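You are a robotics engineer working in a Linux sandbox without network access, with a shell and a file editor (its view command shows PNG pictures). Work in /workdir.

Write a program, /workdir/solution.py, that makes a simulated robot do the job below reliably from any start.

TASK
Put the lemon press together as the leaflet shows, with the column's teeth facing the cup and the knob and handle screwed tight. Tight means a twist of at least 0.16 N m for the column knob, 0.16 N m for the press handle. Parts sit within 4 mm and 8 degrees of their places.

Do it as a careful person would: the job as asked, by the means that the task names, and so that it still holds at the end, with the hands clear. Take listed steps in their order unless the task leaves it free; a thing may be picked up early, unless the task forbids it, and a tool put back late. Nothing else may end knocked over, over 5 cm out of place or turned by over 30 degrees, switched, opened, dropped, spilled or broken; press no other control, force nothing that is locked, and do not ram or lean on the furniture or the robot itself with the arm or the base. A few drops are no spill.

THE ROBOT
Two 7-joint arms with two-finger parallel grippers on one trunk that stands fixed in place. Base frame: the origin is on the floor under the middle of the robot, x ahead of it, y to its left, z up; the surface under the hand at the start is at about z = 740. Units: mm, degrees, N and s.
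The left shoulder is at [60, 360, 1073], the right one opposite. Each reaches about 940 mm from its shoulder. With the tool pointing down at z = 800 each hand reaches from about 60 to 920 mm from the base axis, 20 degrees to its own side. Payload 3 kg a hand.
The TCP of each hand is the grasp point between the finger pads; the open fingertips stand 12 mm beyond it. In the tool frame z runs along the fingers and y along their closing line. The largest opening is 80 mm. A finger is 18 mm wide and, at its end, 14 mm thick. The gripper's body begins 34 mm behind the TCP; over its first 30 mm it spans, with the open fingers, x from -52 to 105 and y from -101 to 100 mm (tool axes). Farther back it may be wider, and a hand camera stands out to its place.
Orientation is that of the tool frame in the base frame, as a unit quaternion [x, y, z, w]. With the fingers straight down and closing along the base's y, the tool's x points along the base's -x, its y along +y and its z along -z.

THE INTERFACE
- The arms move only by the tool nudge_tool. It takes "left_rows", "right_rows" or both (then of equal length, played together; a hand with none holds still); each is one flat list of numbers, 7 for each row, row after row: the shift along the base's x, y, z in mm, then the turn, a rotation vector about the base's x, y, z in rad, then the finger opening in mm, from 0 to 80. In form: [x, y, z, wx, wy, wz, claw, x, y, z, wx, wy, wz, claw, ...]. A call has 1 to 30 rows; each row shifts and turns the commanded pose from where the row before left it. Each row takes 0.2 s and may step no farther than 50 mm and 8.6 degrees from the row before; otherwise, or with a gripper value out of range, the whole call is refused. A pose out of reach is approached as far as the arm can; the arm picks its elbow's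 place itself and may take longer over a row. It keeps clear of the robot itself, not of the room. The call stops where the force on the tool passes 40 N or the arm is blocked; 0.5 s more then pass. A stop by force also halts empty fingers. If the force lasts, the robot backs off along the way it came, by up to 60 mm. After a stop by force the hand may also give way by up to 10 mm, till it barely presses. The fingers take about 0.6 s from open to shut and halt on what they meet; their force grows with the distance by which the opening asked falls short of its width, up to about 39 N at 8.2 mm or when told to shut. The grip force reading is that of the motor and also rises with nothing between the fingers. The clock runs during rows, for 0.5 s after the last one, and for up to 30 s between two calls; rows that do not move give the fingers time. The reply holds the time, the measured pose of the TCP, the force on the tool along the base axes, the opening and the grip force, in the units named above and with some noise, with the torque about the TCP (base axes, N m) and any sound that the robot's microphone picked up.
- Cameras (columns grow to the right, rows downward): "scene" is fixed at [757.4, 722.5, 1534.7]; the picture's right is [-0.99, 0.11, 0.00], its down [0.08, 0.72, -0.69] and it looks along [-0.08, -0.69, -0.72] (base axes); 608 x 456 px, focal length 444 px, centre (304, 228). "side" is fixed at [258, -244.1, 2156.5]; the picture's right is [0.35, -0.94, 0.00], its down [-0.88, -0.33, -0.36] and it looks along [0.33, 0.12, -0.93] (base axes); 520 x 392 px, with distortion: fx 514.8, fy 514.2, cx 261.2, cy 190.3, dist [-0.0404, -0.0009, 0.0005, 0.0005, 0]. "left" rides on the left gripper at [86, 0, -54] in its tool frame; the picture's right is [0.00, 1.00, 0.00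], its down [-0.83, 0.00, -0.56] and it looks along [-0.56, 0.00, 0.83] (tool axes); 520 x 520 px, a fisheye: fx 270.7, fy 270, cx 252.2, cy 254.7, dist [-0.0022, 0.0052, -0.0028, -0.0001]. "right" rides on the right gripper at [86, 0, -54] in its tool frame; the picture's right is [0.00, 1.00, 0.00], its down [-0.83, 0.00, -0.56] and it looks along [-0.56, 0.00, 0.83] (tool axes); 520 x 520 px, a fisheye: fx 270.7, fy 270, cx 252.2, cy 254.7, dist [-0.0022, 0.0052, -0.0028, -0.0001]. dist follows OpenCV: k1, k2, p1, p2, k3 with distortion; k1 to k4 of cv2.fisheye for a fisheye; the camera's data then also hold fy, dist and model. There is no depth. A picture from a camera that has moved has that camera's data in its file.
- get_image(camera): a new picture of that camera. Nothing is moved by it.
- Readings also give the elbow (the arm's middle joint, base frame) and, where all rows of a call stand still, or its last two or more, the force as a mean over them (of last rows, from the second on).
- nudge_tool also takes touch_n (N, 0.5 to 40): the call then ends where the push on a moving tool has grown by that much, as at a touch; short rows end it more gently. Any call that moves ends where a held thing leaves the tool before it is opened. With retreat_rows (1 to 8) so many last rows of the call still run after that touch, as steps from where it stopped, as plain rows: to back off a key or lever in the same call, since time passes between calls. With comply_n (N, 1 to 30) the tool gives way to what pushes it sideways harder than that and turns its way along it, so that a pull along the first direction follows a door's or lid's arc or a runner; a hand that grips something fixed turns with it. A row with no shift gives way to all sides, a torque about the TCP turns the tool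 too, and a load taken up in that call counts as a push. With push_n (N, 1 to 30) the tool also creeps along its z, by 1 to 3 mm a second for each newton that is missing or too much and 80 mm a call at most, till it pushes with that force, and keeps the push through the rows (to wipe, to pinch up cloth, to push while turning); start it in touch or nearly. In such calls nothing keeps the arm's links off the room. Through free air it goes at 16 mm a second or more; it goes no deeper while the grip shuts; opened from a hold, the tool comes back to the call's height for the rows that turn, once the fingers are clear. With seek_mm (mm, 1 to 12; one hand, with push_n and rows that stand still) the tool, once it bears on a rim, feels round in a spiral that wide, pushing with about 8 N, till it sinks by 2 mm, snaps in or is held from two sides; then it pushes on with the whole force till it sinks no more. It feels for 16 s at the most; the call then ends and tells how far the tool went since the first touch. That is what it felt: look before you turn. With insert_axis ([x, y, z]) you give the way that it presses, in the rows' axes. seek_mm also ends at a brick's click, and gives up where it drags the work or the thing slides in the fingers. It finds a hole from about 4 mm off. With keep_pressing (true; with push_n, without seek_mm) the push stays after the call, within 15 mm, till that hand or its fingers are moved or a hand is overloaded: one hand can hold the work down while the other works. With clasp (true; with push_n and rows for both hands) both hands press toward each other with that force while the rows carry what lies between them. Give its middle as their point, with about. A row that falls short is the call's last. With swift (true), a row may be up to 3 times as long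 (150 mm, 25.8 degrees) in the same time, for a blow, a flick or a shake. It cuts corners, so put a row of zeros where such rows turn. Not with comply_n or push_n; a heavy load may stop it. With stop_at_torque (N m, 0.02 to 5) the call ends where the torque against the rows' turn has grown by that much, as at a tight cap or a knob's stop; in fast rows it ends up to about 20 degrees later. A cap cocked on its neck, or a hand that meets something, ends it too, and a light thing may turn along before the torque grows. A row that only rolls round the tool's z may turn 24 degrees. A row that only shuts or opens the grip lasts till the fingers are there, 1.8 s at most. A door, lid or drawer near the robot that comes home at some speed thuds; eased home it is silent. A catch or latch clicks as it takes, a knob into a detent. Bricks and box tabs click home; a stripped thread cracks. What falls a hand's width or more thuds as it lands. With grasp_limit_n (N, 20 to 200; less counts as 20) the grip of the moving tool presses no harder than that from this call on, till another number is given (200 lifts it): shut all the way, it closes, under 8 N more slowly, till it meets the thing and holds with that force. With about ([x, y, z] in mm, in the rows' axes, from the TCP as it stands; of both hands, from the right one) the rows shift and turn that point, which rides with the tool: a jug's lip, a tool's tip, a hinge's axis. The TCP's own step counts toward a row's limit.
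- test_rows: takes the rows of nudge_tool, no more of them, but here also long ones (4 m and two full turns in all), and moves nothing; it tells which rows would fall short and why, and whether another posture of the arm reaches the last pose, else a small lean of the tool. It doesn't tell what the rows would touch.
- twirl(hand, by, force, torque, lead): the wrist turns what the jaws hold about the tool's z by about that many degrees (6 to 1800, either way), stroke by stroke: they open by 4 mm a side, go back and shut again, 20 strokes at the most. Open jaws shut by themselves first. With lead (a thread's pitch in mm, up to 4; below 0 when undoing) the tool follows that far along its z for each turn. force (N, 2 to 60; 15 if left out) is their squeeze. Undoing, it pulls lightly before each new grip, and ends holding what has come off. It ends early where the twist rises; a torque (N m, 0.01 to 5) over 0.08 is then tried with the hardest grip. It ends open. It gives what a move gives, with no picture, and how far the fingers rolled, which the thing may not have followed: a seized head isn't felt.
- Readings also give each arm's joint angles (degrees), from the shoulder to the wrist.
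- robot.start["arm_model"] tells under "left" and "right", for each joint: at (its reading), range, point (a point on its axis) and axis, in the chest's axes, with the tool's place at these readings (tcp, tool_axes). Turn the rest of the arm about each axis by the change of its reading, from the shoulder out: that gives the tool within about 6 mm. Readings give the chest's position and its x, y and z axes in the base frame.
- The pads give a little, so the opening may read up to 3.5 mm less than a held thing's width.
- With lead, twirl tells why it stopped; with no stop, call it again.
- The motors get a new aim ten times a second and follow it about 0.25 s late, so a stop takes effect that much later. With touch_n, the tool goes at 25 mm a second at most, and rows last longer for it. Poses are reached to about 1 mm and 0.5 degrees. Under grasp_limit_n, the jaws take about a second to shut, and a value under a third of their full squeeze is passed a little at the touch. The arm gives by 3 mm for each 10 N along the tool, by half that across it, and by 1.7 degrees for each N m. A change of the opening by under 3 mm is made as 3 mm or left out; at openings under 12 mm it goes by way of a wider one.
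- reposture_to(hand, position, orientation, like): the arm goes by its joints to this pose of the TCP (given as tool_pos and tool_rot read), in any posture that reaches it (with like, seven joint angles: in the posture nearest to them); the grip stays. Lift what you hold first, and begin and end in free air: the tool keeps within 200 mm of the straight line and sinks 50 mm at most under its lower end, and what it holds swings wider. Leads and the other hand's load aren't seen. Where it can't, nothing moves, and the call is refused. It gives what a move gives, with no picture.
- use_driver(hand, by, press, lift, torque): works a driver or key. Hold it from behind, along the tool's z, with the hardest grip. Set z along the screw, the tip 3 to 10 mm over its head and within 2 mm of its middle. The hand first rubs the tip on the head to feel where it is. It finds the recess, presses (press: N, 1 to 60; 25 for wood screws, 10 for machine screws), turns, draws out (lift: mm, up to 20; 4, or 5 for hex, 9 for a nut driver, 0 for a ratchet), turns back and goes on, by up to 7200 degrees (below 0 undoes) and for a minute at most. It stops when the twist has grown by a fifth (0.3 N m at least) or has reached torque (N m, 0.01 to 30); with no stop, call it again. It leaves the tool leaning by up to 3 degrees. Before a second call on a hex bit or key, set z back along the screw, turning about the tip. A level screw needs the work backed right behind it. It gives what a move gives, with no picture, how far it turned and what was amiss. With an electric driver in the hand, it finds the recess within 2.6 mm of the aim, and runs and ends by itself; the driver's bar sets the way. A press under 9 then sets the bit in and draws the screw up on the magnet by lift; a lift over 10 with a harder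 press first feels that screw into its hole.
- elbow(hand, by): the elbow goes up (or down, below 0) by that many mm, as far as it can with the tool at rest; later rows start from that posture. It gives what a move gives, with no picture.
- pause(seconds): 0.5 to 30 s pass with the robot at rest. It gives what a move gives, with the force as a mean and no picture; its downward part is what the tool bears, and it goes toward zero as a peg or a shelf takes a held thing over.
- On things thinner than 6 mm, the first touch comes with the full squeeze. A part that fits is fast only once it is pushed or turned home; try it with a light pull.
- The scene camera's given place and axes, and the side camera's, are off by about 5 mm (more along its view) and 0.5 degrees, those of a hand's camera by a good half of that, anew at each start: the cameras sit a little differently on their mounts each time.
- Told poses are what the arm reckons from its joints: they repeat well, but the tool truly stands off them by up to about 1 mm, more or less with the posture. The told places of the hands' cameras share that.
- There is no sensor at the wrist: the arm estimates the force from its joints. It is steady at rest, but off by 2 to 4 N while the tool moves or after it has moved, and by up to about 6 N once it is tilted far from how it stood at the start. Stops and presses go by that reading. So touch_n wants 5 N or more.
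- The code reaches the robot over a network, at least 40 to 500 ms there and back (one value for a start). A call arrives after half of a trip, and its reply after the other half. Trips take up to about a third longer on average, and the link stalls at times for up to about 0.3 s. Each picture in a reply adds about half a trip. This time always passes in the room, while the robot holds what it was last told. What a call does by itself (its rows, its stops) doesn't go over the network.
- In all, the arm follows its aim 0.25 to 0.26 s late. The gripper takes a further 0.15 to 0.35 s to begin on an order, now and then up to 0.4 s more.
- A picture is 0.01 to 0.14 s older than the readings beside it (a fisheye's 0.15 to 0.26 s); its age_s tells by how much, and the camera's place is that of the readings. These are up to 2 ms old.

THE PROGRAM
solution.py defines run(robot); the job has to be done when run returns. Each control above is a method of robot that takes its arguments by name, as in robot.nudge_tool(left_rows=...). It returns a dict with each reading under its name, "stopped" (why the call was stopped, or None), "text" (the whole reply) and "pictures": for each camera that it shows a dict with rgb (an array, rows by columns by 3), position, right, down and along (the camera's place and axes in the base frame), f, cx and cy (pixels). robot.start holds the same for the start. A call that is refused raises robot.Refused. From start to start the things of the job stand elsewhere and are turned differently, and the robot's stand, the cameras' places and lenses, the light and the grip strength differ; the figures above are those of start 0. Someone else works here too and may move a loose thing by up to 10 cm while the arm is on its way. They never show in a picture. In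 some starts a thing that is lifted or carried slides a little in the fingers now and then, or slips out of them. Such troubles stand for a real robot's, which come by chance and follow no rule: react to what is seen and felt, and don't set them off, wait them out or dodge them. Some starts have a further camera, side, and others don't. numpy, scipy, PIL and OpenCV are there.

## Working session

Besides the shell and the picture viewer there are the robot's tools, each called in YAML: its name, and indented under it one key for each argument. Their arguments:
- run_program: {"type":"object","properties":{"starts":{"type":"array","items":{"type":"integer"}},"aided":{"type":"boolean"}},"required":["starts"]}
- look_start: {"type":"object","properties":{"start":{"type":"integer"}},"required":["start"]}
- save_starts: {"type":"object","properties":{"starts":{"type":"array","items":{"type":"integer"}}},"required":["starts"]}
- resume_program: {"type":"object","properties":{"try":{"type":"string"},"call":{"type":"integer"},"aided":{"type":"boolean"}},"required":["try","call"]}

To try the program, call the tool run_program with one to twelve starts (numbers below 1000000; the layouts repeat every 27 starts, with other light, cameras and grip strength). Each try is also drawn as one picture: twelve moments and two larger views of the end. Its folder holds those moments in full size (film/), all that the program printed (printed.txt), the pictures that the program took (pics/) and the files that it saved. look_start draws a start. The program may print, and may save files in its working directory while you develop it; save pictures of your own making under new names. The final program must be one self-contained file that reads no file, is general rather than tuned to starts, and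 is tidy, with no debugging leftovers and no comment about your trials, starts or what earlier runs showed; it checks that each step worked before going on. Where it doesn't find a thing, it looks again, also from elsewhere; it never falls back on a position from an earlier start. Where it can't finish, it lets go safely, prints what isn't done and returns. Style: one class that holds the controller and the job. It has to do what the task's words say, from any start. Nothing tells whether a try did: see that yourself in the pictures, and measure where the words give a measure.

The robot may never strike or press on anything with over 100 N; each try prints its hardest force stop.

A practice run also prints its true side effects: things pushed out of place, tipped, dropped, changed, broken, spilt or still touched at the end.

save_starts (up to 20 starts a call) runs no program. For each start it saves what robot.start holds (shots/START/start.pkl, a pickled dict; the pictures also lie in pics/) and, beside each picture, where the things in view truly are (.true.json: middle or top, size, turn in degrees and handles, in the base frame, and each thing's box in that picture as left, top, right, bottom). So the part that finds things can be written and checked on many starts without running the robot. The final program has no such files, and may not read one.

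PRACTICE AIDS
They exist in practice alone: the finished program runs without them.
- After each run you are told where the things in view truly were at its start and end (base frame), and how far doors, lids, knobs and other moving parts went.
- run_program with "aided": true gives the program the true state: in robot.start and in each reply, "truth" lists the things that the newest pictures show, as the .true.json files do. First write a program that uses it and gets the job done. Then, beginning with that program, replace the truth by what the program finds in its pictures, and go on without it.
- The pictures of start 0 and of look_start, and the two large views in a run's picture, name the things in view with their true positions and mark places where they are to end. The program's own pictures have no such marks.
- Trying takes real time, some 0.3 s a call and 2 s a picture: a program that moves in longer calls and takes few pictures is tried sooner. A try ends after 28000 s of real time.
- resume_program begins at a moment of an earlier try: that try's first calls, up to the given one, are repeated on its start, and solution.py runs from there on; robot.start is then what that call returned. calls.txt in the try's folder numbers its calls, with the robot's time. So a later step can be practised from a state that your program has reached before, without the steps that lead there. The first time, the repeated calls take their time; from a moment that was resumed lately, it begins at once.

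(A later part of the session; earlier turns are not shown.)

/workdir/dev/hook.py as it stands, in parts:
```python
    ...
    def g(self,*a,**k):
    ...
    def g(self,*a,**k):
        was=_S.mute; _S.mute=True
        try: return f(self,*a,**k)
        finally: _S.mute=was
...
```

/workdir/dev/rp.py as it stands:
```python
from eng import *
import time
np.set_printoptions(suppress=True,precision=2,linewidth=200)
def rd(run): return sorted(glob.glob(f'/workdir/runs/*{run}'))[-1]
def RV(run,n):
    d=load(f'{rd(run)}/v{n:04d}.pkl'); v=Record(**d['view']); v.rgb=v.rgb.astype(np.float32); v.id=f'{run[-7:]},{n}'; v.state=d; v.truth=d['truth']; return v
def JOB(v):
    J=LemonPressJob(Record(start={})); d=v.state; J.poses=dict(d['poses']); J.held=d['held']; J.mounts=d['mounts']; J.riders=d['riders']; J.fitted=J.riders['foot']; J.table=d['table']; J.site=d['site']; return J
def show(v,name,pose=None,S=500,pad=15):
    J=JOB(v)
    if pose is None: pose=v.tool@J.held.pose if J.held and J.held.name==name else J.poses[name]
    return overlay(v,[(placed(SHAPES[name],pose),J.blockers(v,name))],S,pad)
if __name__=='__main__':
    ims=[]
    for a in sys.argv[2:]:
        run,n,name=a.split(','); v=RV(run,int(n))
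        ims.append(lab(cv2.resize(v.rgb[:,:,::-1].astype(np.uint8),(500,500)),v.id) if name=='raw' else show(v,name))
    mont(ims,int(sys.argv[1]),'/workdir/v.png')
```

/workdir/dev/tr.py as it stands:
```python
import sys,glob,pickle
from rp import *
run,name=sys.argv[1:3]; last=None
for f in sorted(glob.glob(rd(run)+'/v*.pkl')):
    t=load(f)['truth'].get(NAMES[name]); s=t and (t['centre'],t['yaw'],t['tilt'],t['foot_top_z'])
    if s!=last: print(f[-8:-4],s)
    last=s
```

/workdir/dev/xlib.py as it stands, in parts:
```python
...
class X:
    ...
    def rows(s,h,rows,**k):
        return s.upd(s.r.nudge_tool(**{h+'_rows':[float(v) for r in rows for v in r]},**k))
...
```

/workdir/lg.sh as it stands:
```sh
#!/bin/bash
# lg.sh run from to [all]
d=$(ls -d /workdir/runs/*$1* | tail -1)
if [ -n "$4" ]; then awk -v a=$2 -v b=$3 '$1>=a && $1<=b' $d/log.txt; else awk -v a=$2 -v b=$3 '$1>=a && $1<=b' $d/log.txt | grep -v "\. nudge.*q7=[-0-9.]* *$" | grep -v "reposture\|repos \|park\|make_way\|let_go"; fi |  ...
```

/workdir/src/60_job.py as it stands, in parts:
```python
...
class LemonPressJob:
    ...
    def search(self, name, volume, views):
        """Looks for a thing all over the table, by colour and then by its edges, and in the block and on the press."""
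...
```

```bash
cd /workdir; for r in 032 033 034 035; do echo == $r; tail -n 2 runs/${r}_start31/printed.txt | cut -c1-600; done; diff runs/034_start31/solution.py runs/033_start31/solution.py | head -40; grep -v "^ *[0-9]* *[0-9.]* *\. " runs/035_start31/log.txt | cut -c1-200 | sed -n 1,32p; grep "nudge" runs/035_start31/log.txt | sed -n 4,22p | cut -c1-120
```

```text
== 032
2relax col[700,24,853]y-100t0 arm[652,32,848]y-100t2 fun[625,25,836]y-122t2 str[630,36,867]y-137t2 hea[656,22,920]y-100t2 knob -115.0
{'name': 'column knob', 'centre': [700.0, 24.0, 952.0], 'size': [30.0, 30.0, 20.0], 'yaw': -115.0, 'tilt': 0, 'foot_top_z': [942.0, 962.0]}
== 033
['0open:[ 0. -1. 11.]', '1open:[-1. 19. 12.]', '4uopen:[  0. -32.   5.]', '5uopen:[-1. 10. 11.]', '6open:[-24.  96. -38.]', '7open:[ 1. -8. 23.]']
== 034
['9open:[11. 16.  0.]', '9uopen:[-12. -10.   0.]', '9uback:[-17.  13.   0.]', '10uopen:[ -2. -21.  15.]', '10uback:[-1. 33.  6.]'] 1.4/1 -0.0/2 1.5/1 -0.0/1 0.8/1 -0.1/2 1.5/-0 0.4/-1 1.4/-0 -0.1/-0 1.2/0 -0.1/0 1.7/0 0.1/4 2.3/1 0.0/1 2.5/0 -0.2/-0 2.1/-0 -0.2/3 1.9/1 -0.2/2 1.3/1 -0.1/1 0.7/-0 0.0/0 1.3/1 -0.1/4
== 035
[] 
1473c1473
<     last=[None]; out=[]; d=standing(0,0,0,-100)[:3,1]*-1; pre=[]
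---
>     last=[None]; out=[]
1481,1486d1480
<     def F(): return np.array(J.readings[hand+'_wrist_force'])
<     def release(tag):
<         p0=J.tool(hand)
<         J.move(hand,shifted(p0,*(5*d)),0.4,touch_n=5); st(tag+'shove'); go=dot((J.tool(hand)-p0)[:3,3],d)
<         f=F(); J.set_gap(hand,41.5); st(tag+'open'); pre.append(f"{go:.1f}/{dot(F()-f,d):.0f}")
<         J.move(hand,shifted(J.tool(hand),*(home-J.tool(hand)[:3,3])*[1,1,0]))
1488,1489c1482,1483
<         J.roll(hand, posture(hand, J.tool(hand)).roll - 60, 8); st(tag+'back')
<     st('start',True); J.set_gap(hand,41.5); home=J.tool(hand)[:3,3]
---
>         J.set_gap(hand,41.5); st(tag+'open'); J.roll(hand, posture(hand, J.tool(hand)).roll - 60, 8); st(tag+'back')
>     st('start',True)
1491c1485
<     for k in range(14):
---
>     for k in range(10):
1496c1490
<         release(f'{k}'); J.roll(hand,-30,8); st(f'{k}turn')
---
>         J.set_gap(hand,41.5); st(f'{k}open'); J.roll(hand,-30,8); st(f'{k}turn')
1499,1500c1493,1494
<         release(f'{k}u'); back(f'{k}u')
<     print(out,' '.join(pre))
---
>         back(f'{k}u')
>     print(out)
   1  934.0 start col[700,23,853]y-100t1 arm[651,31,848]y-100t2 fun[628,24,836]y-100t2 str[629,36,867]y-61t2 hea[655,20,920]y-100t2 kno[699,22,953]y-37t1
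   3  940.3 firstback col[700,23,853]y-100t1 arm[651,31,848]y-100t2 fun[628,24,836]y-100t2 str[629,36,867]y-61t2 hea[655,20,920]y-100t2 kno[699,22,953]y-37t1
   4  942.2 0shut col[700,23,853]y-100t1 arm[651,31,848]y-100t2 fun[628,24,836]y-100t2 str[629,36,867]y-61t2 hea[655,20,920]y-100t2 kno[699,22,953]y-37t1
   6  951.2 0roll 0.33 col[700,24,853]y-101t0 arm[652,33,848]y-101t2 fun[629,27,836]y-101t2 str[631,39,867]y-63t2 hea[657,22,920]y-101t2 kno[700,24,952]y-117t0
   7  952.6 0relax col[700,24,853]y-100t0 arm[652,32,848]y-100t2 fun[629,25,836]y-100t2 str[630,37,867]y-61t2 hea[656,21,920]y-100t2 kno[700,24,952]y-116t0
   9  954.9 0open24 col[700,24,853]y-100t0 arm[652,32,848]y-100t2 fun[629,25,836]y-100t2 str[630,37,867]y-61t2 hea[657,21,920]y-100t2 kno[700,24,952]y-115t0
  11  957.2 0open27 col[700,24,853]y-99t0 arm[652,32,848]y-99t2 fun[629,25,836]y-99t2 str[630,37,867]y-61t2 hea[657,21,920]y-99t2 kno[700,24,952]y-115t0
  13  960.9 0open30 col[700,23,853]y-100t1 arm[651,31,848]y-100t2 fun[629,24,836]y-100t2 str[629,36,867]y-61t2 hea[655,20,920]y-100t2 kno[699,23,952]y-115t1
  15  963.8 0open33 col[700,23,853]y-100t1 arm[651,31,848]y-100t2 fun[629,24,836]y-100t2 str[629,36,867]y-61t2 hea[655,20,920]y-100t2 kno[699,23,952]y-115t1
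  17  966.3 0open41.5 col[700,23,853]y-100t1 arm[651,31,848]y-100t2 fun[629,24,836]y-100t2 str[629,36,867]y-61t2 hea[655,20,920]y-100t2 kno[699,23,952]y-115t1
  18  968.1 0turn col[700,23,853]y-100t1 arm[651,31,848]y-100t2 fun[629,24,836]y-100t2 str[629,36,867]y-61t2 hea[655,20,920]y-100t2 kno[699,23,952]y-115t1
  19  969.3 0shut2 col[700,23,853]y-100t1 arm[651,31,848]y-100t2 fun[629,24,836]y-100t2 str[629,36,867]y-61t2 hea[655,20,920]y-100t2 kno[699,23,952]y-115t1
  20  973.3 0undo col[700,24,853]y-100t1 arm[651,32,848]y-100t2 fun[629,25,836]y-100t2 str[629,37,867]y-61t2 hea[655,21,920]y-100t2 kno[699,24,953]y-37t1
  22  976.0 0uopen24 col[700,24,853]y-100t1 arm[652,32,848]y-100t2 fun[629,25,836]y-100t2 str[630,37,867]y-61t2 hea[655,21,920]y-100t2 kno[699,24,953]y-37t1
  24  978.4 0uopen27 col[700,24,853]y-100t1 arm[652,32,848]y-100t2 fun[629,25,836]y-100t2 str[630,37,867]y-61t2 hea[655,21,920]y-100t2 kno[699,24,953]y-37t1
  26  981.4 0uopen30 col[700,24,853]y-100t1 arm[652,32,848]y-100t2 fun[629,25,836]y-100t2 str[630,37,867]y-61t2 hea[656,21,920]y-100t2 kno[699,24,953]y-37t1
  28  984.2 0uopen33 col[700,24,853]y-100t1 arm[652,32,848]y-100t2 fun[629,25,836]y-100t2 str[630,37,867]y-61t2 hea[656,21,920]y-100t2 kno[699,24,953]y-37t1
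  30  986.9 0uopen41.5 col[700,24,853]y-100t1 arm[652,32,848]y-100t2 fun[629,25,836]y-100t2 str[630,37,867]y-61t2 hea[656,21,920]y-100t2 kno[699,24,953]y-37t1
  31  988.1 0uback col[700,24,853]y-100t1 arm[652,32,848]y-100t2 fun[629,25,836]y-100t2 str[630,37,867]y-61t2 hea[656,21,920]y-100t2 kno[699,24,953]y-37t1
  32  989.5 1shut col[700,23,853]y-100t1 arm[651,31,848]y-100t2 fun[628,24,836]y-100t2 str[629,36,867]y-61t2 hea[655,20,920]y-100t2 kno[699,23,953]y-36t1
  34  997.8 1roll 0.19 col[700,24,853]y-101t0 arm[652,33,848]y-101t2 fun[629,27,836]y-101t2 str[631,39,867]y-63t2 hea[657,22,920]y-101t2 kno[700,24,952]y-117t0
  35  999.2 1relax col[700,24,853]y-100t0 arm[652,32,848]y-100t2 fun[629,25,836]y-100t2 str[630,37,867]y-62t2 hea[656,22,920]y-100t2 kno[700,24,952]y-116t0
  37 1001.5 1open24 col[700,24,853]y-100t0 arm[652,32,848]y-100t2 fun[629,25,836]y-100t2 str[630,37,867]y-61t2 hea[657,21,920]y-100t2 kno[700,24,952]y-116t0
  39 1003.8 1open27 col[700,24,853]y-100t0 arm[652,32,848]y-100t2 fun[629,25,836]y-100t2 str[630,37,867]y-61t2 hea[657,21,920]y-100t2 kno[700,24,952]y-116t0
  41 1006.7 1open30 col[700,24,853]y-100t1 arm[652,31,848]y-100t2 fun[629,25,836]y-100t2 str[629,37,867]y-61t2 hea[655,21,920]y-100t2 kno[699,23,952]y-115t1
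  43 1009.5 1open33 col[700,24,853]y-100t1 arm[652,31,848]y-100t2 fun[629,25,836]y-100t2 str[629,37,867]y-61t2 hea[655,21,920]y-100t2 kno[699,23,952]y-115t1
  45 1012.1 1open41.5 col[700,24,853]y-100t1 arm[652,31,848]y-100t2 fun[629,25,836]y-100t2 str[629,37,867]y-61t2 hea[655,21,920]y-100t2 kno[699,23,952]y-115t1
  46 1014.0 1turn col[700,24,853]y-100t1 arm[652,31,848]y-100t2 fun[629,25,836]y-100t2 str[629,37,867]y-61t2 hea[655,21,920]y-100t2 kno[699,23,952]y-115t1
  47 1015.4 1shut2 col[700,24,853]y-100t1 arm[652,31,848]y-100t2 fun[629,25,836]y-100t2 str[629,37,867]y-61t2 hea[655,21,920]y-100t2 kno[699,23,952]y-115t1
  48 1019.6 1undo col[700,24,853]y-100t1 arm[651,32,848]y-100t2 fun[628,25,836]y-100t2 str[629,37,867]y-61t2 hea[655,21,920]y-100t2 kno[699,24,953]y-37t1
  50 1022.4 1uopen24 col[700,24,853]y-100t1 arm[652,32,848]y-100t2 fun[629,25,836]y-100t2 str[629,37,867]y-61t2 hea[655,21,920]y-100t2 kno[699,24,952]y-38t1
  52 1024.8 1uopen27 col[700,24,853]y-100t1 arm[652,32,848]y-100t2 fun[629,25,836]y-100t2 str[629,37,867]y-61t2 hea[655,21,920]y-100t2 kno[699,24,952]y-38t1
   5  949.8 . nudge r (697.2,23.3,962.6 y20.7 t1.0) g29.2/26 F[-1.7, -0.5, -0.3] T[0.32, -0.15, 0.18] E[-229, 1257] Q[27
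   6  951.2 . nudge r (697.6,23.7,962.7 y16.1 t1.3) g29.2/26 F[-1.9, -2.5, -3.0] T[0.28, -0.1, 0.34] E[-227, 1257] Q[28,
   7  952.6 . nudge r (697.5,24.1,962.7 y17.6 t1.4) g29.2/26 F[-2.6, -2.0, -3.1] T[0.24, -0.23, -0.07] E[-227, 1257] Q[2
   8  953.6 . nudge r (697.5,24.1,962.7 y17.5 t1.3) g29.2/26 F[-2.6, -1.9, -3.0] T[0.28, -0.21, -0.08] E[-227, 1257] Q[2
  10  955.9 . nudge r (697.5,24.1,962.7 y17.5 t1.4) g29.2/26 F[-2.5, -1.8, -3.0] T[0.3, -0.18, -0.1] E[-227, 1257] Q[27,
  12  959.6 . nudge r (697.5,23.3,963.9 y17.4 t1.1) g30.0/0 F[-1.7, -1.0, 2.1] T[0.24, -0.33, -0.03] E[-228, 1256] Q[27,
  14  962.5 . nudge r (697.5,23.3,963.9 y17.4 t1.1) g33.2/0 F[-1.7, -1.2, 2.1] T[0.23, -0.33, -0.03] E[-228, 1256] Q[27,
  16  965.0 . nudge r (697.5,23.3,963.9 y17.4 t1.1) g41.2/0 F[-1.7, -1.2, 2.1] T[0.24, -0.32, -0.04] E[-228, 1256] Q[27,
  18  968.1 . nudge r (698.0,23.3,963.8 y47.6 t1.3) g41.2/0 F[-1.7, -0.2, 1.5] T[-0.01, -0.16, -0.22] E[-236, 1256] Q[24
  19  969.3 . nudge r (697.9,23.3,963.8 y47.6 t1.3) g28.8/26 F[-1.7, -0.2, 1.6] T[-0.01, -0.16, -0.23] E[-236, 1256] Q[2
  20  973.3 . nudge r (699.5,23.4,964.4 y135.6 t1.4) g29.2/26 F[2.3, -4.4, 1.2] T[0.25, -0.33, -0.03] E[-259, 1249] Q[14
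  21  974.7 . nudge r (699.7,23.4,964.4 y135.6 t1.5) g29.2/26 F[-0.9, -3.4, 0.9] T[0.27, -0.34, 0.01] E[-259, 1249] Q[14
  23  977.0 . nudge r (699.7,23.4,964.4 y135.6 t1.5) g29.2/26 F[-1.1, -3.2, 0.8] T[0.27, -0.34, 0.01] E[-259, 1249] Q[14
  25  980.2 . nudge r (699.6,23.4,964.4 y135.6 t1.5) g30.2/0 F[-2.0, -2.9, 0.9] T[0.23, -0.33, -0.01] E[-259, 1249] Q[14
  27  983.0 . nudge r (699.6,23.4,964.4 y135.6 t1.5) g33.2/0 F[-2.0, -3.1, 1.0] T[0.25, -0.33, -0.01] E[-259, 1249] Q[14
  29  985.6 . nudge r (699.6,23.4,964.4 y135.6 t1.5) g41.2/0 F[-1.9, -3.0, 0.8] T[0.24, -0.32, -0.01] E[-259, 1249] Q[14
  31  988.1 . nudge r (697.6,23.6,964.4 y136.0 t1.5) g41.2/0 F[-0.8, -1.2, 0.2] T[0.12, -0.08, -0.02] E[-259, 1251] Q[14
  32  989.5 . nudge r (697.9,23.7,964.5 y136.0 t1.5) g29.2/27 F[1.1, -1.1, 0.8] T[0.32, -0.16, 0.03] E[-259, 1251] Q[14,
  33  996.4 . nudge r (697.9,23.6,964.0 y20.4 t1.2) g29.2/26 F[-1.2, -3.5, 0.7] T[0.4, -0.16, 0.1] E[-229, 1257] Q[27, 4
```

```bash
cd /workdir; cat > dev/t20.py <<'E'
import re,sys,glob,numpy as np
for run in sys.argv[1:]:
    L=open(glob.glob(f'/workdir/runs/{run}')[0]+'/log.txt').read().split('\n'); prev=None; out=[]
    pr=open(glob.glob(f'/workdir/runs/{run}')[0]+'/printed.txt').read()
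    for i,l in enumerate(L):
        m=re.search(r'^ *(\d+) .*nudge . \(([-\d.]+),([-\d.]+),([-\d.]+) y[-\d.]+ t([\d.]+)\) g([\d.]+)/(\d+) F\[(.*?)\]',l)
        if not m: continue
        cur=np.array([float(x) for x in m.groups()[:7]]+[float(x) for x in m.group(8).split(',')])
        if prev is not None and prev[6]>15 and cur[6]<8 and 28<prev[5]<30 and cur[3]>950:
            tag=L[i+1].split()[2] if len(L[i+1].split())>2 else ''
            j='JOLT' in L[i-1] or "'"+tag+':' in pr
            d=cur-prev; out.append(f"{'**' if j else ''}({d[1]:.1f},{d[2]:.1f},{d[3]:.1f})")
        prev=cur
    print(run,' '.join(out))
E
python3 dev/t20.py 033_start31 034_start31 036_start31 036_start27 036_start38
```

```text
033_start31 **(0.0,-0.2,0.7) (0.1,0.0,0.0) **(0.1,-0.4,0.9) (0.1,0.1,0.0) (0.3,-0.1,0.7) (0.1,0.1,0.0) (0.3,-0.8,-0.1) (0.1,0.0,0.0) (0.5,-1.0,0.1) **(0.1,0.1,0.0) (-0.2,-0.2,0.8) **(0.1,-0.1,-0.1) **(-0.2,-0.1,1.0) (0.1,0.0,0.1) **(0.0,-0.3,0.5) (0.1,-0.1,0.0) (0.2,-0.2,0.3) (0.1,0.0,0.1) (0.1,0.0,0.0) (0.1,-0.1,0.0)
034_start31 (0.1,0.0,0.6) (0.1,0.1,-1.1) (0.0,0.2,0.3) (-0.3,0.3,0.1) (0.5,0.2,1.7) (-0.8,-0.4,-1.1) (0.0,0.0,0.8) (-0.9,-0.7,0.1) (0.1,0.4,0.9) (-0.9,-1.1,0.4) (-0.1,-0.5,1.0) (-0.5,-0.6,0.3) (-0.4,0.3,1.1) (-0.9,-0.1,0.5) (-0.1,0.0,0.7) (-1.0,0.1,0.7) (0.1,-0.3,1.6) (-1.0,0.0,-0.2) **(0.1,-0.1,1.4) **(-0.9,-0.6,-0.4) (0.2,0.1,1.0) **(-1.0,-0.4,-1.0) (-0.3,-0.1,1.0) (-0.9,-0.9,-0.8) (0.1,0.0,1.2) (-0.8,-0.9,-0.4) (0.0,0.0,0.0) (-1.2,-0.2,-0.8)
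036_start31 (-0.1,0.1,-0.2) (-1.1,-0.1,0.2) (-0.7,0.3,0.3) (-0.7,-0.1,0.3) (-0.1,0.0,-0.1) (-0.1,0.6,0.6) (-0.2,0.0,-0.1) (-0.3,0.1,-0.1) (-0.6,0.1,-0.3) (-0.4,0.6,0.4) (-0.4,0.2,-0.2) (0.6,0.0,1.0) (1.2,0.4,1.1) **(0.6,0.1,0.6) (-0.1,-0.2,0.0) (-0.4,0.1,-0.5) (-0.2,0.0,0.0) (-0.2,0.0,-0.1) (-0.1,-0.1,-0.2) (-0.1,-0.1,-0.2) (-0.1,-0.1,-0.2) (-0.2,-0.1,-0.3) (-0.4,-0.2,-0.1) (-0.1,0.0,0.0) (-0.2,-0.1,0.1) (-0.2,0.0,0.0) **(0.6,0.4,1.0) (1.3,0.2,0.4) (0.4,0.4,1.6) (0.4,0.2,0.2) (0.6,0.3,0.3) (0.3,-0.2,0.3) (0.0,-0.1,-0.1) (0.2,-0.1,0.0) (-0.1,-0.2,0.7) (-0.2,-0.1,-0.3) (-0.1,-0.8,0.4) **(0.0,-0.2,0.8) (0.1,-0.2,0.0) (-0.6,0.0,-0.2) (-0.9,0.1,-0.2) (0.0,-0.4,-0.1) (0.1,-0.3,0.0) (0.2,-0.3,0.1) (0.3,0.6,-0.3) (0.0,0.6,-0.8)
036_start27 (0.0,-0.5,0.6) (0.5,0.6,0.8) (0.7,-1.1,1.2) (1.2,-0.7,-0.3) (0.0,-0.1,1.4) (0.2,0.4,-0.1) (0.2,0.5,0.2) (0.3,0.7,0.4) (1.2,-0.1,0.1) (-0.1,0.1,0.1) (-0.1,-0.5,-1.6) (0.5,-0.5,0.0) (0.4,-0.9,1.5) (0.5,-0.8,1.3) (1.2,-0.8,1.1) (1.5,-0.8,0.6) (0.0,-0.2,0.0)
036_start38 (0.0,0.3,-0.7) (-0.6,0.3,-0.1) (-0.1,0.0,0.0) (-0.1,-0.2,0.6) (-0.1,-0.3,0.7) (0.3,-0.7,0.7) (-0.5,-0.5,0.3) (-0.3,-1.2,-0.7) (0.3,-0.4,0.1) (0.3,0.5,-0.1) (1.0,0.4,0.7) (-0.3,0.3,0.0)
```

```bash
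cd /workdir; W=190 ./lg.sh 036_start31 1518 1608 | grep -v "  fit\|fit m\|feasible\|hindr\|> carry\|watch\|locate leaf\|locate block" | cut -c1-175| head -70; cd dev; python3 tr.py 036_start31 handle | tail -12
```

```text
1522 3255.7 locate_held [v1516 v1519 v1522] = None inhand [-0.3 -0.4 99.4] world(690.4,-17.1,961.2 y-130.0 t2.0) ERR(-0.4,-1.1,-0.1 y0) truetilt 2 z961.0
1522 3255.7 locate head [v1516 v1519 v1522] [1.50 0.80 0.70 1.20] = 0.76 (699.3,22.6,898.5 y-99.9 t2.0) ERR(-0.1,-0.8,0.9 y0) truetilt 2 z894.0
1525 3260.9 . nudge l (687.2,-16.9,1038.5 y-129.9 t2.4) g25.2/26 F[-0.3, -1.2, 1.2] T[-0.29, 0.16, 0.1] q7=-93.2 {'touch_n': 7} 
1525 3260.9 < lower = (690.9,-17.3,933.7 y-129.9 t2.0) 
1525 3260.9 > screw_down handle left
1530 3272.7 . nudge l (686.6,-11.2,1036.6 y-63.3 t2.0) g0.0/20 F[-1.9, 5.5, 0.3] T[-0.22, 0.18, 0.07] q7=-30.6 STOP row 4 (left hand): the held thing left the tool; the comman
1531 3274.6 . pause l (686.5,-11.2,1036.6 y-63.3 t2.0) g0.0/20 F[-1.9, 5.5, 0.3] T[-0.22, 0.19, 0.07] q7=-30.6 {'seconds': 1} 
1531 3274.6 !! the handle slipped out of the fingers
1533 3279.1 > survey 
1560 3325.6 locate foot [v1558 v1555 v1553 v1541] [2 0.30 0.01 2] 6 = 0.58 (700.2,22.8,741.0 y-98.8 t0.3) ERR(-0.2,0.9,0.7 y0) truetilt 0 z740.0
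1560 3325.6 find_in_block handle [v1535 v1537 v1539 v1541 v1545 v1547 v1549 v1551] = m0.20 s0.56(771.6,349.7,775.2 y77.7 t1.9) 
1560 3325.6 find_on_press handle [v1558 v1555 v1553 v1541] = m0.67 s0.25(691.7,-19.7,937.6 y-98.4 t2.1) 
1560 3325.6 locate handle [v1551 v1558 v1541 v1555] [2 0.30 0.01 2] 4 = 0.48 (691.7,-19.8,937.6 y-98.4 t2.1) ERR(0.8,-2.6,-0.7 y101) truetilt 2 z938.0
1560 3325.6 search handle arr [v1535 v1537 v1539 v1541 v1545 v1547 v1549 v1551] = None (691.7,-19.8,937.6 y-98.4 t2.1) ERR(0.8,-2.6,-0.7 y101) truetilt 2 z938.0
1560 3325.6 > take_stock [v1558 v1555 v1553 v1541]
1560 3325.6 find_on_press funnel [v1558 v1555 v1553 v1541] = m0.63 s0.34(631.3,34.0,811.4 y-100.9 t1.9) 
1560 3325.6 find_on_press strainer [v1558 v1555 v1553 v1541] = m0.68 s0.38(629.1,33.9,850.8 y-101.0 t2.1) cpu3
1560 3325.6 < take_stock = None cup column arm spring head knob funnel strainer cpu5
1560 3325.6 < survey = None cpu11
1561 3325.6 next_plan = <handle right cost 0.1 goal(691.7,-17.6,940.8 y-98.4 t2.0) hold(-0.0,0.0,100.0 y-150.0 t0.0)> 
1561 3325.6 > grasp <handle right cost 0.1 goal(691.7,-17.6,940.8 y-98.4 t2.0) hold(-0.0,0.0,100.0 y-150.0 t0.0)>
1564 3338.2 locate handle [v1564] [4 0.30 0.30 3] 20 = 0.57 (689.1,-12.9,937.9 y-98.4 t2.1) ERR(-1.9,4.2,-0.4 y101) truetilt 2 z938.0
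1568 3345.5 . nudge r (686.1,-16.2,1038.6 y111.9 t2.0) g47.0/0 F[-1.5, -2.5, 1.5] T[0.3, -0.09, 0.03] q7=-81.4 {'touch_n': 8} 
1570 3348.8 < grasp = None 
1570 3348.8 > lift <handle right cost 0.1 goal(691.7,-17.6,940.8 y-98.4 t2.0) hold(-0.0,0.0,100.0 y-150.0 t0.0)>
1572 3350.8 locate_held [v1572] = None inhand [ 5.1 -0.4 99. ] world(690.8,-17.4,949.9 y-98.4 t1.4) ERR(-0.6,1.8,0.7 y101) truetilt 2 z949.0
1572 3350.8 < lift = None 
1572 3350.8 > lower <handle right cost 0.1 goal(691.7,-17.6,940.8 y-98.4 t2.0) hold(-0.0,0.0,100.0 y-150.0 t0.0)>
1574 3352.7 JOLT@1574[24. 24. 2.]
1575 3354.2 JOLT@1575[-21. -21. 3.]
1575 3356.3 . nudge r (674.5,-32.4,1077.6 y111.3 t3.9) g25.2/26 F[1.8, -5.9, -10.7] T[0.36, 0.23, 0.02] q7=-81.0 STOP row 7 (right hand): the force on the tool passed its limi
1576 3358.2 . pause r (674.5,-32.3,1077.5 y111.3 t3.9) g25.2/26 F[1.9, -6.1, -10.6] T[0.37, 0.15, 0.0] q7=-80.9 {'seconds': 1} 
1578 3360.8 !! the right hand was held up on its way
1579 3360.8 next_plan = <handle right cost 0.6 goal(680.0,-125.0,740.0 y-120.0 t0.0) hold(-1.3,-0.8,99.2 y-149.7 t2.0)> 
1579 3360.8 > lower <handle right cost 0.6 goal(680.0,-125.0,740.0 y-120.0 t0.0) hold(-1.3,-0.8,99.2 y-149.7 t2.0)>
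1580 3360.8 JOLT@1580[ 2. -10. -5.]
1580 3365.7 . nudge r (688.5,-49.0,1043.3 y104.2 t3.6) g0.0/21 F[-0.9, -0.2, 2.7] T[0.36, -0.07, 0.1] q7=-76.3 STOP row 6 (right hand): the held thing left the tool; the comma
1581 3367.4 . pause r (688.4,-49.1,1043.1 y104.2 t3.6) g0.0/20 F[-0.6, 0.2, 2.0] T[0.37, -0.06, 0.07] q7=-76.3 {'seconds': 1} 
1581 3367.4 !! the handle slipped out of the fingers
1583 3368.7 JOLT@1583[ 1. 17. -1.]
1583 3371.5 > survey 
1600 3394.8 JOLT@1600[-7. 29. 13.]
1601 3397.9 JOLT@1601[ 9. -42. 0.]
1602 3397.9 JOLT@1602[-15. 17. 18.]
1606 3407.0 JOLT@1606[56. 53. 3.]
1607 3410.7 JOLT@1607[ 35. -10. -12.]
1608 3415.2 locate foot [v1605 v1603 v1591 v1601] [2 0.30 0.01 2] 6 = 0.22 (700.2,22.8,741.0 y-98.8 t0.3) ERR(-77.2,85.9,0.7 y-61) truetilt 0 z740.0
1608 3415.2 locate foot [v1605 v1603 v1601 v1591] [2 0.30 0.01 2] 4 = 0.64 (710.1,-22.1,740.3 y-94.2 t0.0) ERR(-67.8,37.2,0.3 y-56) truetilt 0 z740.0
1608 3415.2 search foot arr [v1585 v1587 v1589 v1591 v1595 v1597 v1599 v1601] = None (710.1,-22.1,740.3 y-94.2 t0.0) ERR(-67.8,37.2,0.3 y-56) truetilt 0 z740.0 cpu4
1608 3415.2 find_in_block handle [v1585 v1587 v1589 v1591 v1595 v1597 v1599 v1601] = m0.18 s0.57(771.8,349.2,775.2 y77.6 t1.9) 
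1608 3415.2 find_on_press handle [v1605 v1603 v1601 v1591] = m0.80 s0.43(703.7,-62.8,940.0 y-93.7 t2.8) 
1608 3415.2 locate handle [v1601 v1605 v1591 v1599] [2 0.30 0.01 2] 4 = 0.78 (703.8,-62.8,940.1 y-93.7 t2.8) ERR(-91.0,-13.4,2.6 y121) truetilt 2 z937.0
1608 3415.2 search handle arr [v1585 v1587 v1589 v1591 v1595 v1597 v1599 v1601] = None (703.8,-62.8,940.1 y-93.7 t2.8) ERR(-91.0,-13.4,2.6 y121) truetilt 2 z937.0 cpu3
1608 3415.2 > take_stock [v1605 v1603 v1601 v1591]
1608 3415.2 find_on_press funnel [v1605 v1603 v1601 v1591] = m0.68 s0.31(641.9,-16.4,810.2 y-106.5 t1.6) 
1608 3415.2 find_on_press strainer [v1605 v1603 v1601 v1591] = m0.66 s0.54(628.4,-19.1,859.3 y14.1 t32.5) cpu4
1608 3415.2 < take_stock = None cup column arm spring head knob cpu6
1608 3415.2 < survey = None cpu16
1608 3415.2 next_plan = None 
1516 ([651.0, 18.0, 1008.0], -130.0, 2, [950.0, 1066.0])
1519 ([727.0, -47.0, 1013.0], -130.0, 2, [955.0, 1071.0])
1522 ([689.0, -15.0, 1019.0], -130.0, 2, [961.0, 1077.0])
1535 ([690.0, -20.0, 996.0], 179.0, 2, [938.0, 1054.0])
1551 ([690.0, -18.0, 996.0], 163.0, 2, [938.0, 1054.0])
1553 ([690.0, -18.0, 996.0], 159.0, 2, [938.0, 1054.0])
1558 ([698.0, -21.0, 995.0], 164.0, 1, [938.0, 1053.0])
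1563 ([690.0, -19.0, 996.0], 161.0, 2, [938.0, 1054.0])
1572 ([690.0, -19.0, 1007.0], 161.0, 2, [949.0, 1065.0])
1585 ([703.0, -65.0, 996.0], -150.0, 2, [938.0, 1054.0])
1601 ([704.0, -65.0, 996.0], 137.0, 2, [938.0, 1054.0])
1603 ([703.0, -64.0, 996.0], 137.0, 2, [938.0, 1054.0])
```

View /workdir/runs/036_start31/film.png

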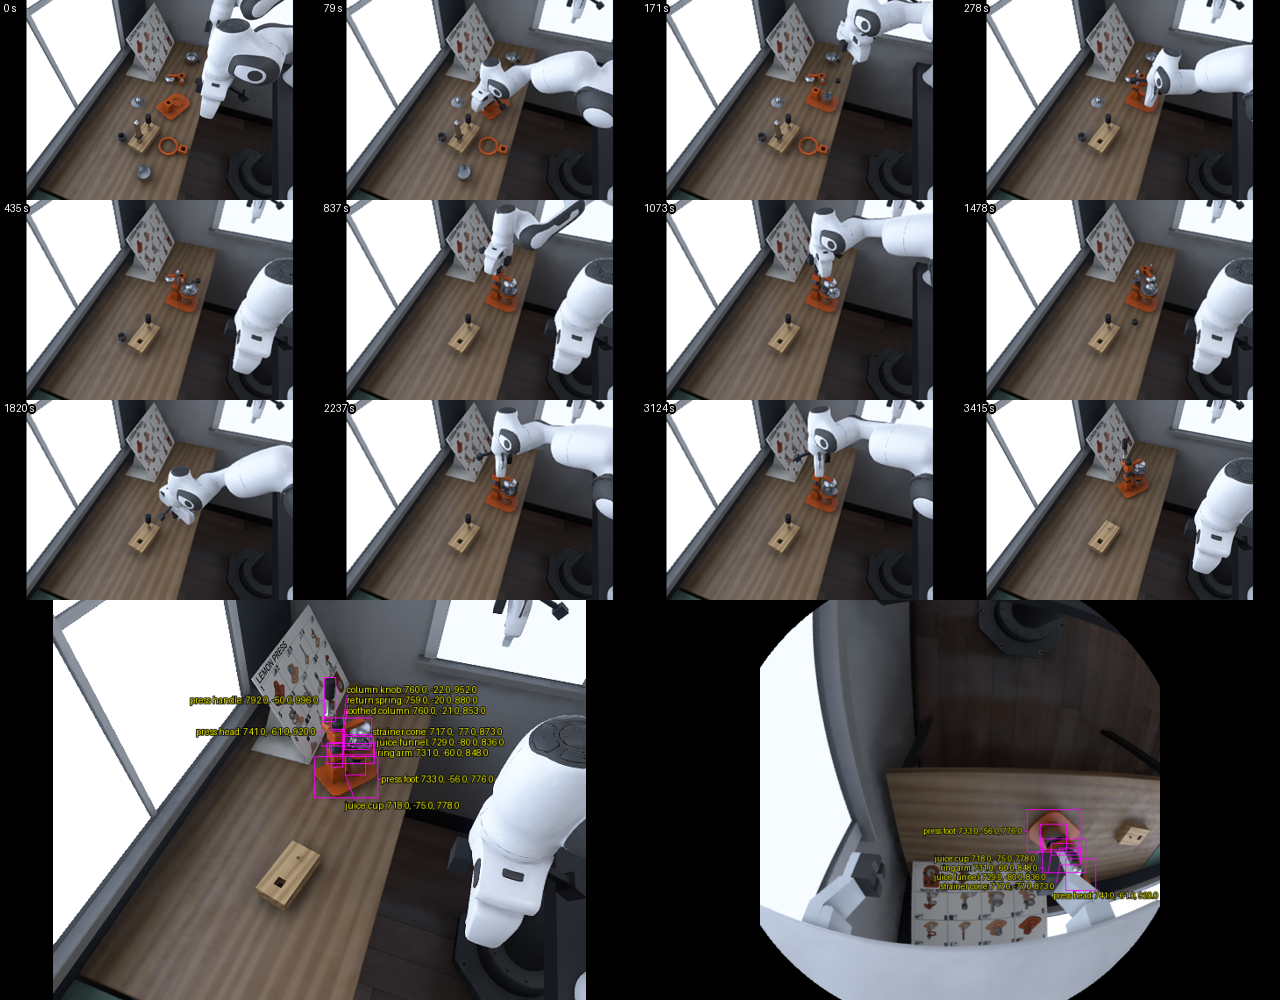

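```bash
cd /workdir; W=230 ./lg.sh 036_start31 1523 1531 all | cut -c1-260; echo; W=130 ./lg.sh 036_start27 466 492 all;  grep "stroke true" runs/036_start27/log.txt | head -14 | cut -c14-; grep -n "the held thing left" runs/036_start27/log.txt | cut -c200-600
```

```text
1523 3257.8 . nudge l (686.7,-16.3,1052.4 y-129.9 t2.1) g25.2/26 F[-0.2, -0.5, -1.5] T[-0.26, 0.15, -0.06] q7=-93.3 
1524 3259.0 . nudge l (687.5,-16.7,1052.0 y-129.9 t2.8) g25.2/26 F[-0.1, 0.0, -1.7] T[-0.37, 0.21, -0.01] q7=-93.2 
1525 3260.9 . nudge l (687.2,-16.9,1038.5 y-129.9 t2.4) g25.2/26 F[-0.3, -1.2, 1.2] T[-0.29, 0.16, 0.1] q7=-93.2 {'touch_n': 7} 
1525 3260.9 < lower = (690.9,-17.3,933.7 y-129.9 t2.0) 
1525 3260.9 > screw_down handle left
1526 3265.7 . nudge l (684.3,-20.4,1038.5 y14.1 t2.3) g21.8/26 F[-4.1, -5.3, 1.7] T[-0.09, 0.07, -0.19] q7=43.7 
1527 3266.7 . nudge l (684.4,-19.8,1038.7 y14.3 t2.2) g21.4/26 F[-4.7, -3.9, 2.2] T[-0.13, 0.04, -0.21] q7=43.7 
1528 3268.7 . nudge l (684.9,-17.3,1037.7 y-15.8 t1.9) g21.2/26 F[-3.7, 1.6, 0.8] T[-0.16, 0.29, -0.02] q7=15.0 
1529 3270.7 . nudge l (687.0,-14.9,1036.4 y-45.5 t1.8) g21.2/26 F[-1.3, 4.4, 0.1] T[-0.42, 0.16, 0.08] q7=-13.6 
1530 3272.7 . nudge l (686.6,-11.2,1036.6 y-63.3 t2.0) g0.0/20 F[-1.9, 5.5, 0.3] T[-0.22, 0.18, 0.07] q7=-30.6 STOP row 4 (left hand): the held thing left the tool; the commanded pose is now the measured one 
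1531 3274.6 . pause l (686.5,-11.2,1036.6 y-63.3 t2.0) g0.0/20 F[-1.9, 5.5, 0.3] T[-0.22, 0.19, 0.07] q7=-30.6 {'seconds': 1} 
1531 3274.6 !! the handle slipped out of the fingers
1531 3274.6 > park left

 466 925.4 . nudge l (703.9,-66.3,965.8 y-47.6 t7.5) g27.8/43 F[-1.2, 1.7, 1.0] T[0.08, -0.31, 0.0] q7=-12.9 
 467 927.5 . nudge l (703.6,-65.4,965.6 y-77.5 t8.2) g27.8/44 F[-2.9, 3.6, -1.3] T[-0.19, 0.08, 0.11] q7=-41.7 
 468 929.7 . nudge l (703.2,-65.1,964.8 y-107.6 t8.4) g27.8/43 F[1.4, 3.6, 0.5] T[0.29, 0.2, 0.2] q7=-70.7 
 469 932.5 . nudge l (703.8,-65.7,965.5 y-137.5 t8.3) g27.6/44 F[-0.9, 3.7, -0.9] T[-0.21, -0.12, 0.05] q7=-99.1 
 470 934.5 . nudge l (703.5,-65.2,966.3 y-167.6 t8.2) g28.3/43 F[-2.0, 2.7, 0.2] T[0.07, -0.32, 0.11] q7=-127.9 
 471 936.0 . nudge l (703.9,-65.8,966.4 y-165.6 t8.1) g28.3/43 F[-1.7, 3.2, -0.3] T[-0.3, -0.36, 0.18] q7=-126.1 
 471 936.0 stroke true [703.0, -66.0, 953.0] y-97.0 t1
 472 937.6 . nudge l (703.9,-65.6,966.4 y-165.6 t8.5) g28.5/23 F[-0.8, 2.0, 0.0] T[-0.21, -0.19, 0.11] q7=-126.2 
 473 940.1 . nudge l (704.0,-65.8,967.1 y-165.6 t8.5) g29.0/9 F[-1.2, 2.8, 2.2] T[-0.13, -0.27, 0.21] q7=-126.2 
 474 941.4 . nudge l (703.9,-65.8,966.1 y-165.6 t8.5) g42.1/0 F[-1.2, 2.0, 0.3] T[-0.1, -0.31, 0.14] q7=-126.2 
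 475 947.5 . nudge l (703.8,-66.0,966.2 y12.4 t8.5) g42.1/0 F[-3.2, 3.6, 0.5] T[-0.57, -0.45, 0.08] q7=44.3 
 476 949.5 . nudge l (703.8,-66.0,966.3 y12.3 t8.5) g28.3/43 F[-3.2, 4.0, 0.7] T[-0.58, -0.44, 0.09] q7=44.2 
 477 951.5 . nudge l (704.0,-65.7,966.5 y-17.5 t8.2) g27.8/43 F[-1.7, 2.7, -0.2] T[0.09, -0.24, 0.05] q7=15.7 
 478 953.5 . nudge l (703.9,-65.8,966.4 y-47.4 t8.2) g27.8/44 F[1.1, 4.3, -0.2] T[-0.04, -0.39, 0.06] q7=-12.8 
 479 955.7 . nudge l (703.5,-65.2,966.4 y-77.5 t8.8) g27.8/43 F[1.1, 4.5, 1.4] T[-0.19, 0.12, 0.1] q7=-41.9 
 480 957.8 . nudge l (703.5,-65.4,966.4 y-107.6 t9.1) g27.8/43 F[2.0, 4.2, 2.4] T[0.21, 0.22, 0.11] q7=-70.7 
 481 959.8 . nudge l (703.2,-64.9,966.2 y-137.8 t8.9) g28.3/43 F[-0.9, 4.4, 1.6] T[0.17, -0.17, 0.28] q7=-99.6 
 482 961.9 . nudge l (703.6,-65.5,966.2 y-167.1 t9.1) g28.3/43 F[2.2, 3.5, 1.0] T[0.13, 0.01, 0.3] q7=-127.9 
 483 963.5 . nudge l (703.5,-66.0,966.2 y-165.8 t9.3) g28.3/43 F[3.1, 1.3, 1.1] T[0.05, -0.18, -0.11] q7=-126.7 
 483 963.5 stroke true [703.0, -66.0, 952.0] y84.0 t1
 484 965.1 . nudge l (703.5,-65.9,966.2 y-165.9 t9.4) g28.5/23 F[1.7, 0.3, 0.7] T[-0.04, -0.22, 0.02] q7=-126.8 
 485 966.9 . nudge l (703.4,-65.9,966.3 y-165.5 t9.2) g29.0/9 F[1.2, 0.1, 0.5] T[-0.02, -0.24, 0.07] q7=-126.4 
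 486 968.3 . nudge l (703.4,-65.9,966.2 y-165.5 t9.2) g42.1/0 F[1.4, 0.2, 0.4] T[-0.04, -0.23, 0.09] q7=-126.4 
 487 974.4 . nudge l (703.9,-65.6,966.0 y12.4 t9.3) g42.1/0 F[-1.6, 1.1, 0.2] T[-0.19, -0.37, 0.26] q7=44.3 
 488 975.9 . nudge l (703.6,-65.7,965.8 y12.3 t9.3) g28.3/43 F[-1.6, 1.0, -0.4] T[-0.19, -0.34, 0.28] q7=44.3 
 489 978.0 . nudge l (704.4,-64.1,966.4 y-16.7 t8.9) g28.5/43 F[-1.3, 8.5, 2.7] T[-0.12, -0.12, 0.53] q7=16.4 
 490 980.0 . nudge l (705.1,-64.3,966.9 y-46.5 t9.0) g27.6/43 F[-0.3, 5.7, 0.2] T[-0.07, -0.3, 0.74] q7=-12.3 
 491 982.4 . nudge l (707.8,-63.0,975.4 y-77.5 t8.8) g0.0/33 F[0.5, 2.0, 1.0] T[-0.29, -0.08, 0.18] q7=-42.1 STOP row 6 (left hand
 492 984.3 . pause l (708.0,-62.5,975.3 y-77.5 t8.9) g0.0/33 F[0.3, 2.0, 1.3] T[-0.3, -0.08, 0.18] q7=-42.1 {'seconds': 1} 
 492 984.3 !! the knob slipped out of the fingers
 492 984.3 > park left
   stroke true [704.0, -66.0, 959.0] y-109.0 t0
   stroke true [705.0, -65.0, 958.0] y74.0 t0
   stroke true [705.0, -64.0, 958.0] y-103.0 t0
   stroke true [705.0, -64.0, 957.0] y79.0 t0
   stroke true [705.0, -65.0, 957.0] y-100.0 t0
   stroke true [705.0, -65.0, 956.0] y81.0 t0
   stroke true [705.0, -65.0, 955.0] y-97.0 t0
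   stroke true [704.0, -65.0, 955.0] y83.0 t0
   stroke true [703.0, -66.0, 954.0] y-97.0 t0
   stroke true [704.0, -66.0, 953.0] y83.0 t0
   stroke true [703.0, -66.0, 953.0] y-97.0 t1
   stroke true [703.0, -66.0, 952.0] y84.0 t1
   stroke true [704.0, -67.0, 959.0] y-105.0 t1
   stroke true [704.0, -67.0, 959.0] y79.0 t1
ld thing left the tool; the commanded pose is now the measured one 
```

```bash
cd /workdir; cat > dev/t21.py <<'E'
import re,sys,glob,numpy as np
np.set_printoptions(precision=2,suppress=True,linewidth=200)
for run in sys.argv[1:]:
    L=open(glob.glob(f'/workdir/runs/{run}')[0]+'/log.txt').read().split('\n'); on=False
    for l in L:
        if '> screw_down' in l: on=True; print(run,l[10:].strip()); rows=[]; cur=[]; zs=[]; prev=None
        if on and ('< screw_down' in l or '!!' in l):
            on=False
            if len(rows)>5:
                A=np.array([r[-6:] for r in rows if len(r)>=6]); free=A[1:-3]
                print(' means',A.mean(1)); print(' yaws ',zs); print(' seg mean',free.mean(0),'resid sd %.3f'%(free-free.mean(0)).std(),'sd %.3f'%free.std()); print(' last',A[-3:].ravel())
        if not on: continue
        m=re.search(r'nudge . \(.* y([-\d.]+) t([\d.]+)\) g([\d.]+)/(\d+) F\[.*?\] T\[(.*?)\]',l)
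        if m:
            y=float(m.group(1))
            if prev is not None and -35<(y-prev+180)%360-180<-25: cur.append(float(m.group(5).split(',')[2]))
            prev=y; g=m.group(4)
        if 'stroke true' in l: rows.append(cur); cur=[]; zs.append(l.split(']')[0][-5:-2]+'/'+l.split(' y')[1].split('.')[0])
E
python3 dev/t21.py 036_start31 036_start27 036_start38 | tr -d "'"
```

```text
036_start31 1   > screw_down knob right
 means [ 0.05 -0.01 -0.   -0.    0.01 -0.03 -0.06 -0.03 -0.05 -0.09 -0.02  0.07  0.21  0.18]
 yaws  [959/70, 959/-110, 958/70, 957/-110, 957/69, 956/-111, 955/68, 955/-112, 954/66, 953/-115, 953/64, 952/-113, 952/-116, 952/-116]
 seg mean [-0.03 -0.02 -0.09  0.01 -0.01 -0.03] resid sd 0.070 sd 0.077
 last [-0.04 -0.1   0.16  0.08  0.01  0.3   0.38  0.22  0.2   0.21  0.09  0.17  0.09  0.12  0.22  0.03  0.26  0.35]
036_start31 3   > screw_down knob left
 means [ 0.1   0.1   0.04  0.07  0.   -0.03  0.09  0.01 -0.04 -0.02 -0.02  0.07  0.23  0.14  0.21  0.18  0.17  0.27]
 yaws  [959/-97, 959/84, 958/-94, 957/86, 957/-94, 956/88, 955/-91, 955/91, 954/-88, 954/93, 953/-86, 952/94, 952/76, 952/76, 952/76, 952/76, 952/76, 952/76]
 seg mean [0.06 0.04 0.08 0.07 0.11 0.02] resid sd 0.113 sd 0.116
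 last [ 0.25  0.25 -0.02  0.33  0.26  0.02  0.16  0.21  0.11  0.13  0.29  0.14  0.35  0.28  0.24  0.29  0.42  0.03]
036_start31 6   > screw_down knob left
 means [ 0.02  0.03 -0.03  0.05 -0.04  0.05  0.03 -0.    0.05  0.01  0.04  0.05  0.26  0.2 ]
 yaws  [959/112, 959/-65, 958/119, 957/-58, 957/122, 956/-58, 955/123, 955/-57, 954/123, 954/-56, 953/124, 952/-56, 952/-75, 952/-75]
 seg mean [ 0.01 -0.01  0.05  0.    0.03  0.01] resid sd 0.078 sd 0.080
 last [-0.08 -0.05  0.    0.11  0.01  0.31  0.39  0.2   0.38  0.24  0.12  0.24  0.14  0.21  0.3   0.26  0.09  0.18]
036_start31 9   > screw_down handle left
036_start27 0   > screw_down knob left
 means [0.1  0.1  0.13 0.06 0.08 0.1  0.07 0.09 0.13 0.13 0.1  0.15]
 yaws  [959/-109, 958/74, 958/-103, 957/79, 957/-100, 956/81, 955/-97, 955/83, 954/-97, 953/83, 953/-97, 952/84]
 seg mean [0.07 0.1  0.1  0.09 0.1  0.1 ] resid sd 0.067 sd 0.067
 last [0.02 0.29 0.09 0.07 0.06 0.24 0.15 0.   0.11 0.2  0.05 0.11 0.05 0.06 0.1  0.11 0.28 0.3 ]
036_start27 8   > screw_down knob right
 means [ 0.03 -0.02 -0.02  0.03 -0.03 -0.02 -0.01 -0.01  0.03  0.03  0.02  0.04  0.33]
 yaws  [959/-105, 959/79, 958/-98, 957/84, 957/-93, 956/92, 955/-84, 955/98, 954/-82, 954/98, 953/-82, 952/98, 952/66]
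 seg mean [-0.03  0.02 -0.02  0.    0.01 -0.01] resid sd 0.048 sd 0.050
 last [-0.04  0.07 -0.02  0.14  0.   -0.06  0.01 -0.03  0.09  0.2   0.   -0.01  0.19  0.26  0.54  0.35  0.18  0.44]
036_start27 2   > screw_down handle right
 means [ 0.01  0.   -0.02 -0.01  0.02 -0.01  0.05  0.08  0.5 ]
 yaws  [996/22, 995/-156, 995/26, 994/-152, 993/29, 992/-150, 992/31, 992/-149, 992/-170]
 seg mean [-0.01  0.08 -0.05 -0.   -0.01 -0.02] resid sd 0.046 sd 0.061
 last [-0.04  0.09  0.09  0.09  0.06  0.    0.08  0.07 -0.02  0.02  0.12  0.2   0.43  0.45  0.51  0.56  0.5   0.52]
036_start38 4   > screw_down knob right
 means [-0.09 -0.12 -0.17 -0.11 -0.14 -0.13 -0.1  -0.1  -0.12 -0.09 -0.15 -0.08  0.25]
 yaws  [959/-81, 959/101, 958/-78, 957/103, 957/-77, 956/103, 955/-77, 955/103, 954/-77, 954/102, 953/-78, 952/100, 952/91]
 seg mean [-0.11 -0.12 -0.12 -0.09 -0.13 -0.16] resid sd 0.068 sd 0.071
 last [-0.13 -0.15 -0.17 -0.14 -0.07 -0.24 -0.15 -0.02 -0.17 -0.17 -0.13  0.18  0.27  0.37  0.07  0.29  0.43  0.05]
036_start38 7   > screw_down handle left
 means [-0.03 -0.07  0.02  0.02 -0.02  0.01 -0.05  0.   -0.02  0.33]
 yaws  [001/-90, 997/92, 997/-86, 996/96, 995/-83, 995/98, 994/-81, 993/99, 993/-79, 991/-93]
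 seg mean [ 0.01 -0.05 -0.02 -0.04  0.03 -0.02] resid sd 0.063 sd 0.068
 last [-0.01  0.02 -0.03  0.02 -0.01  0.03 -0.08  0.02 -0.1  -0.04 -0.07  0.16  0.4   0.23  0.31  0.43  0.28  0.34]
```

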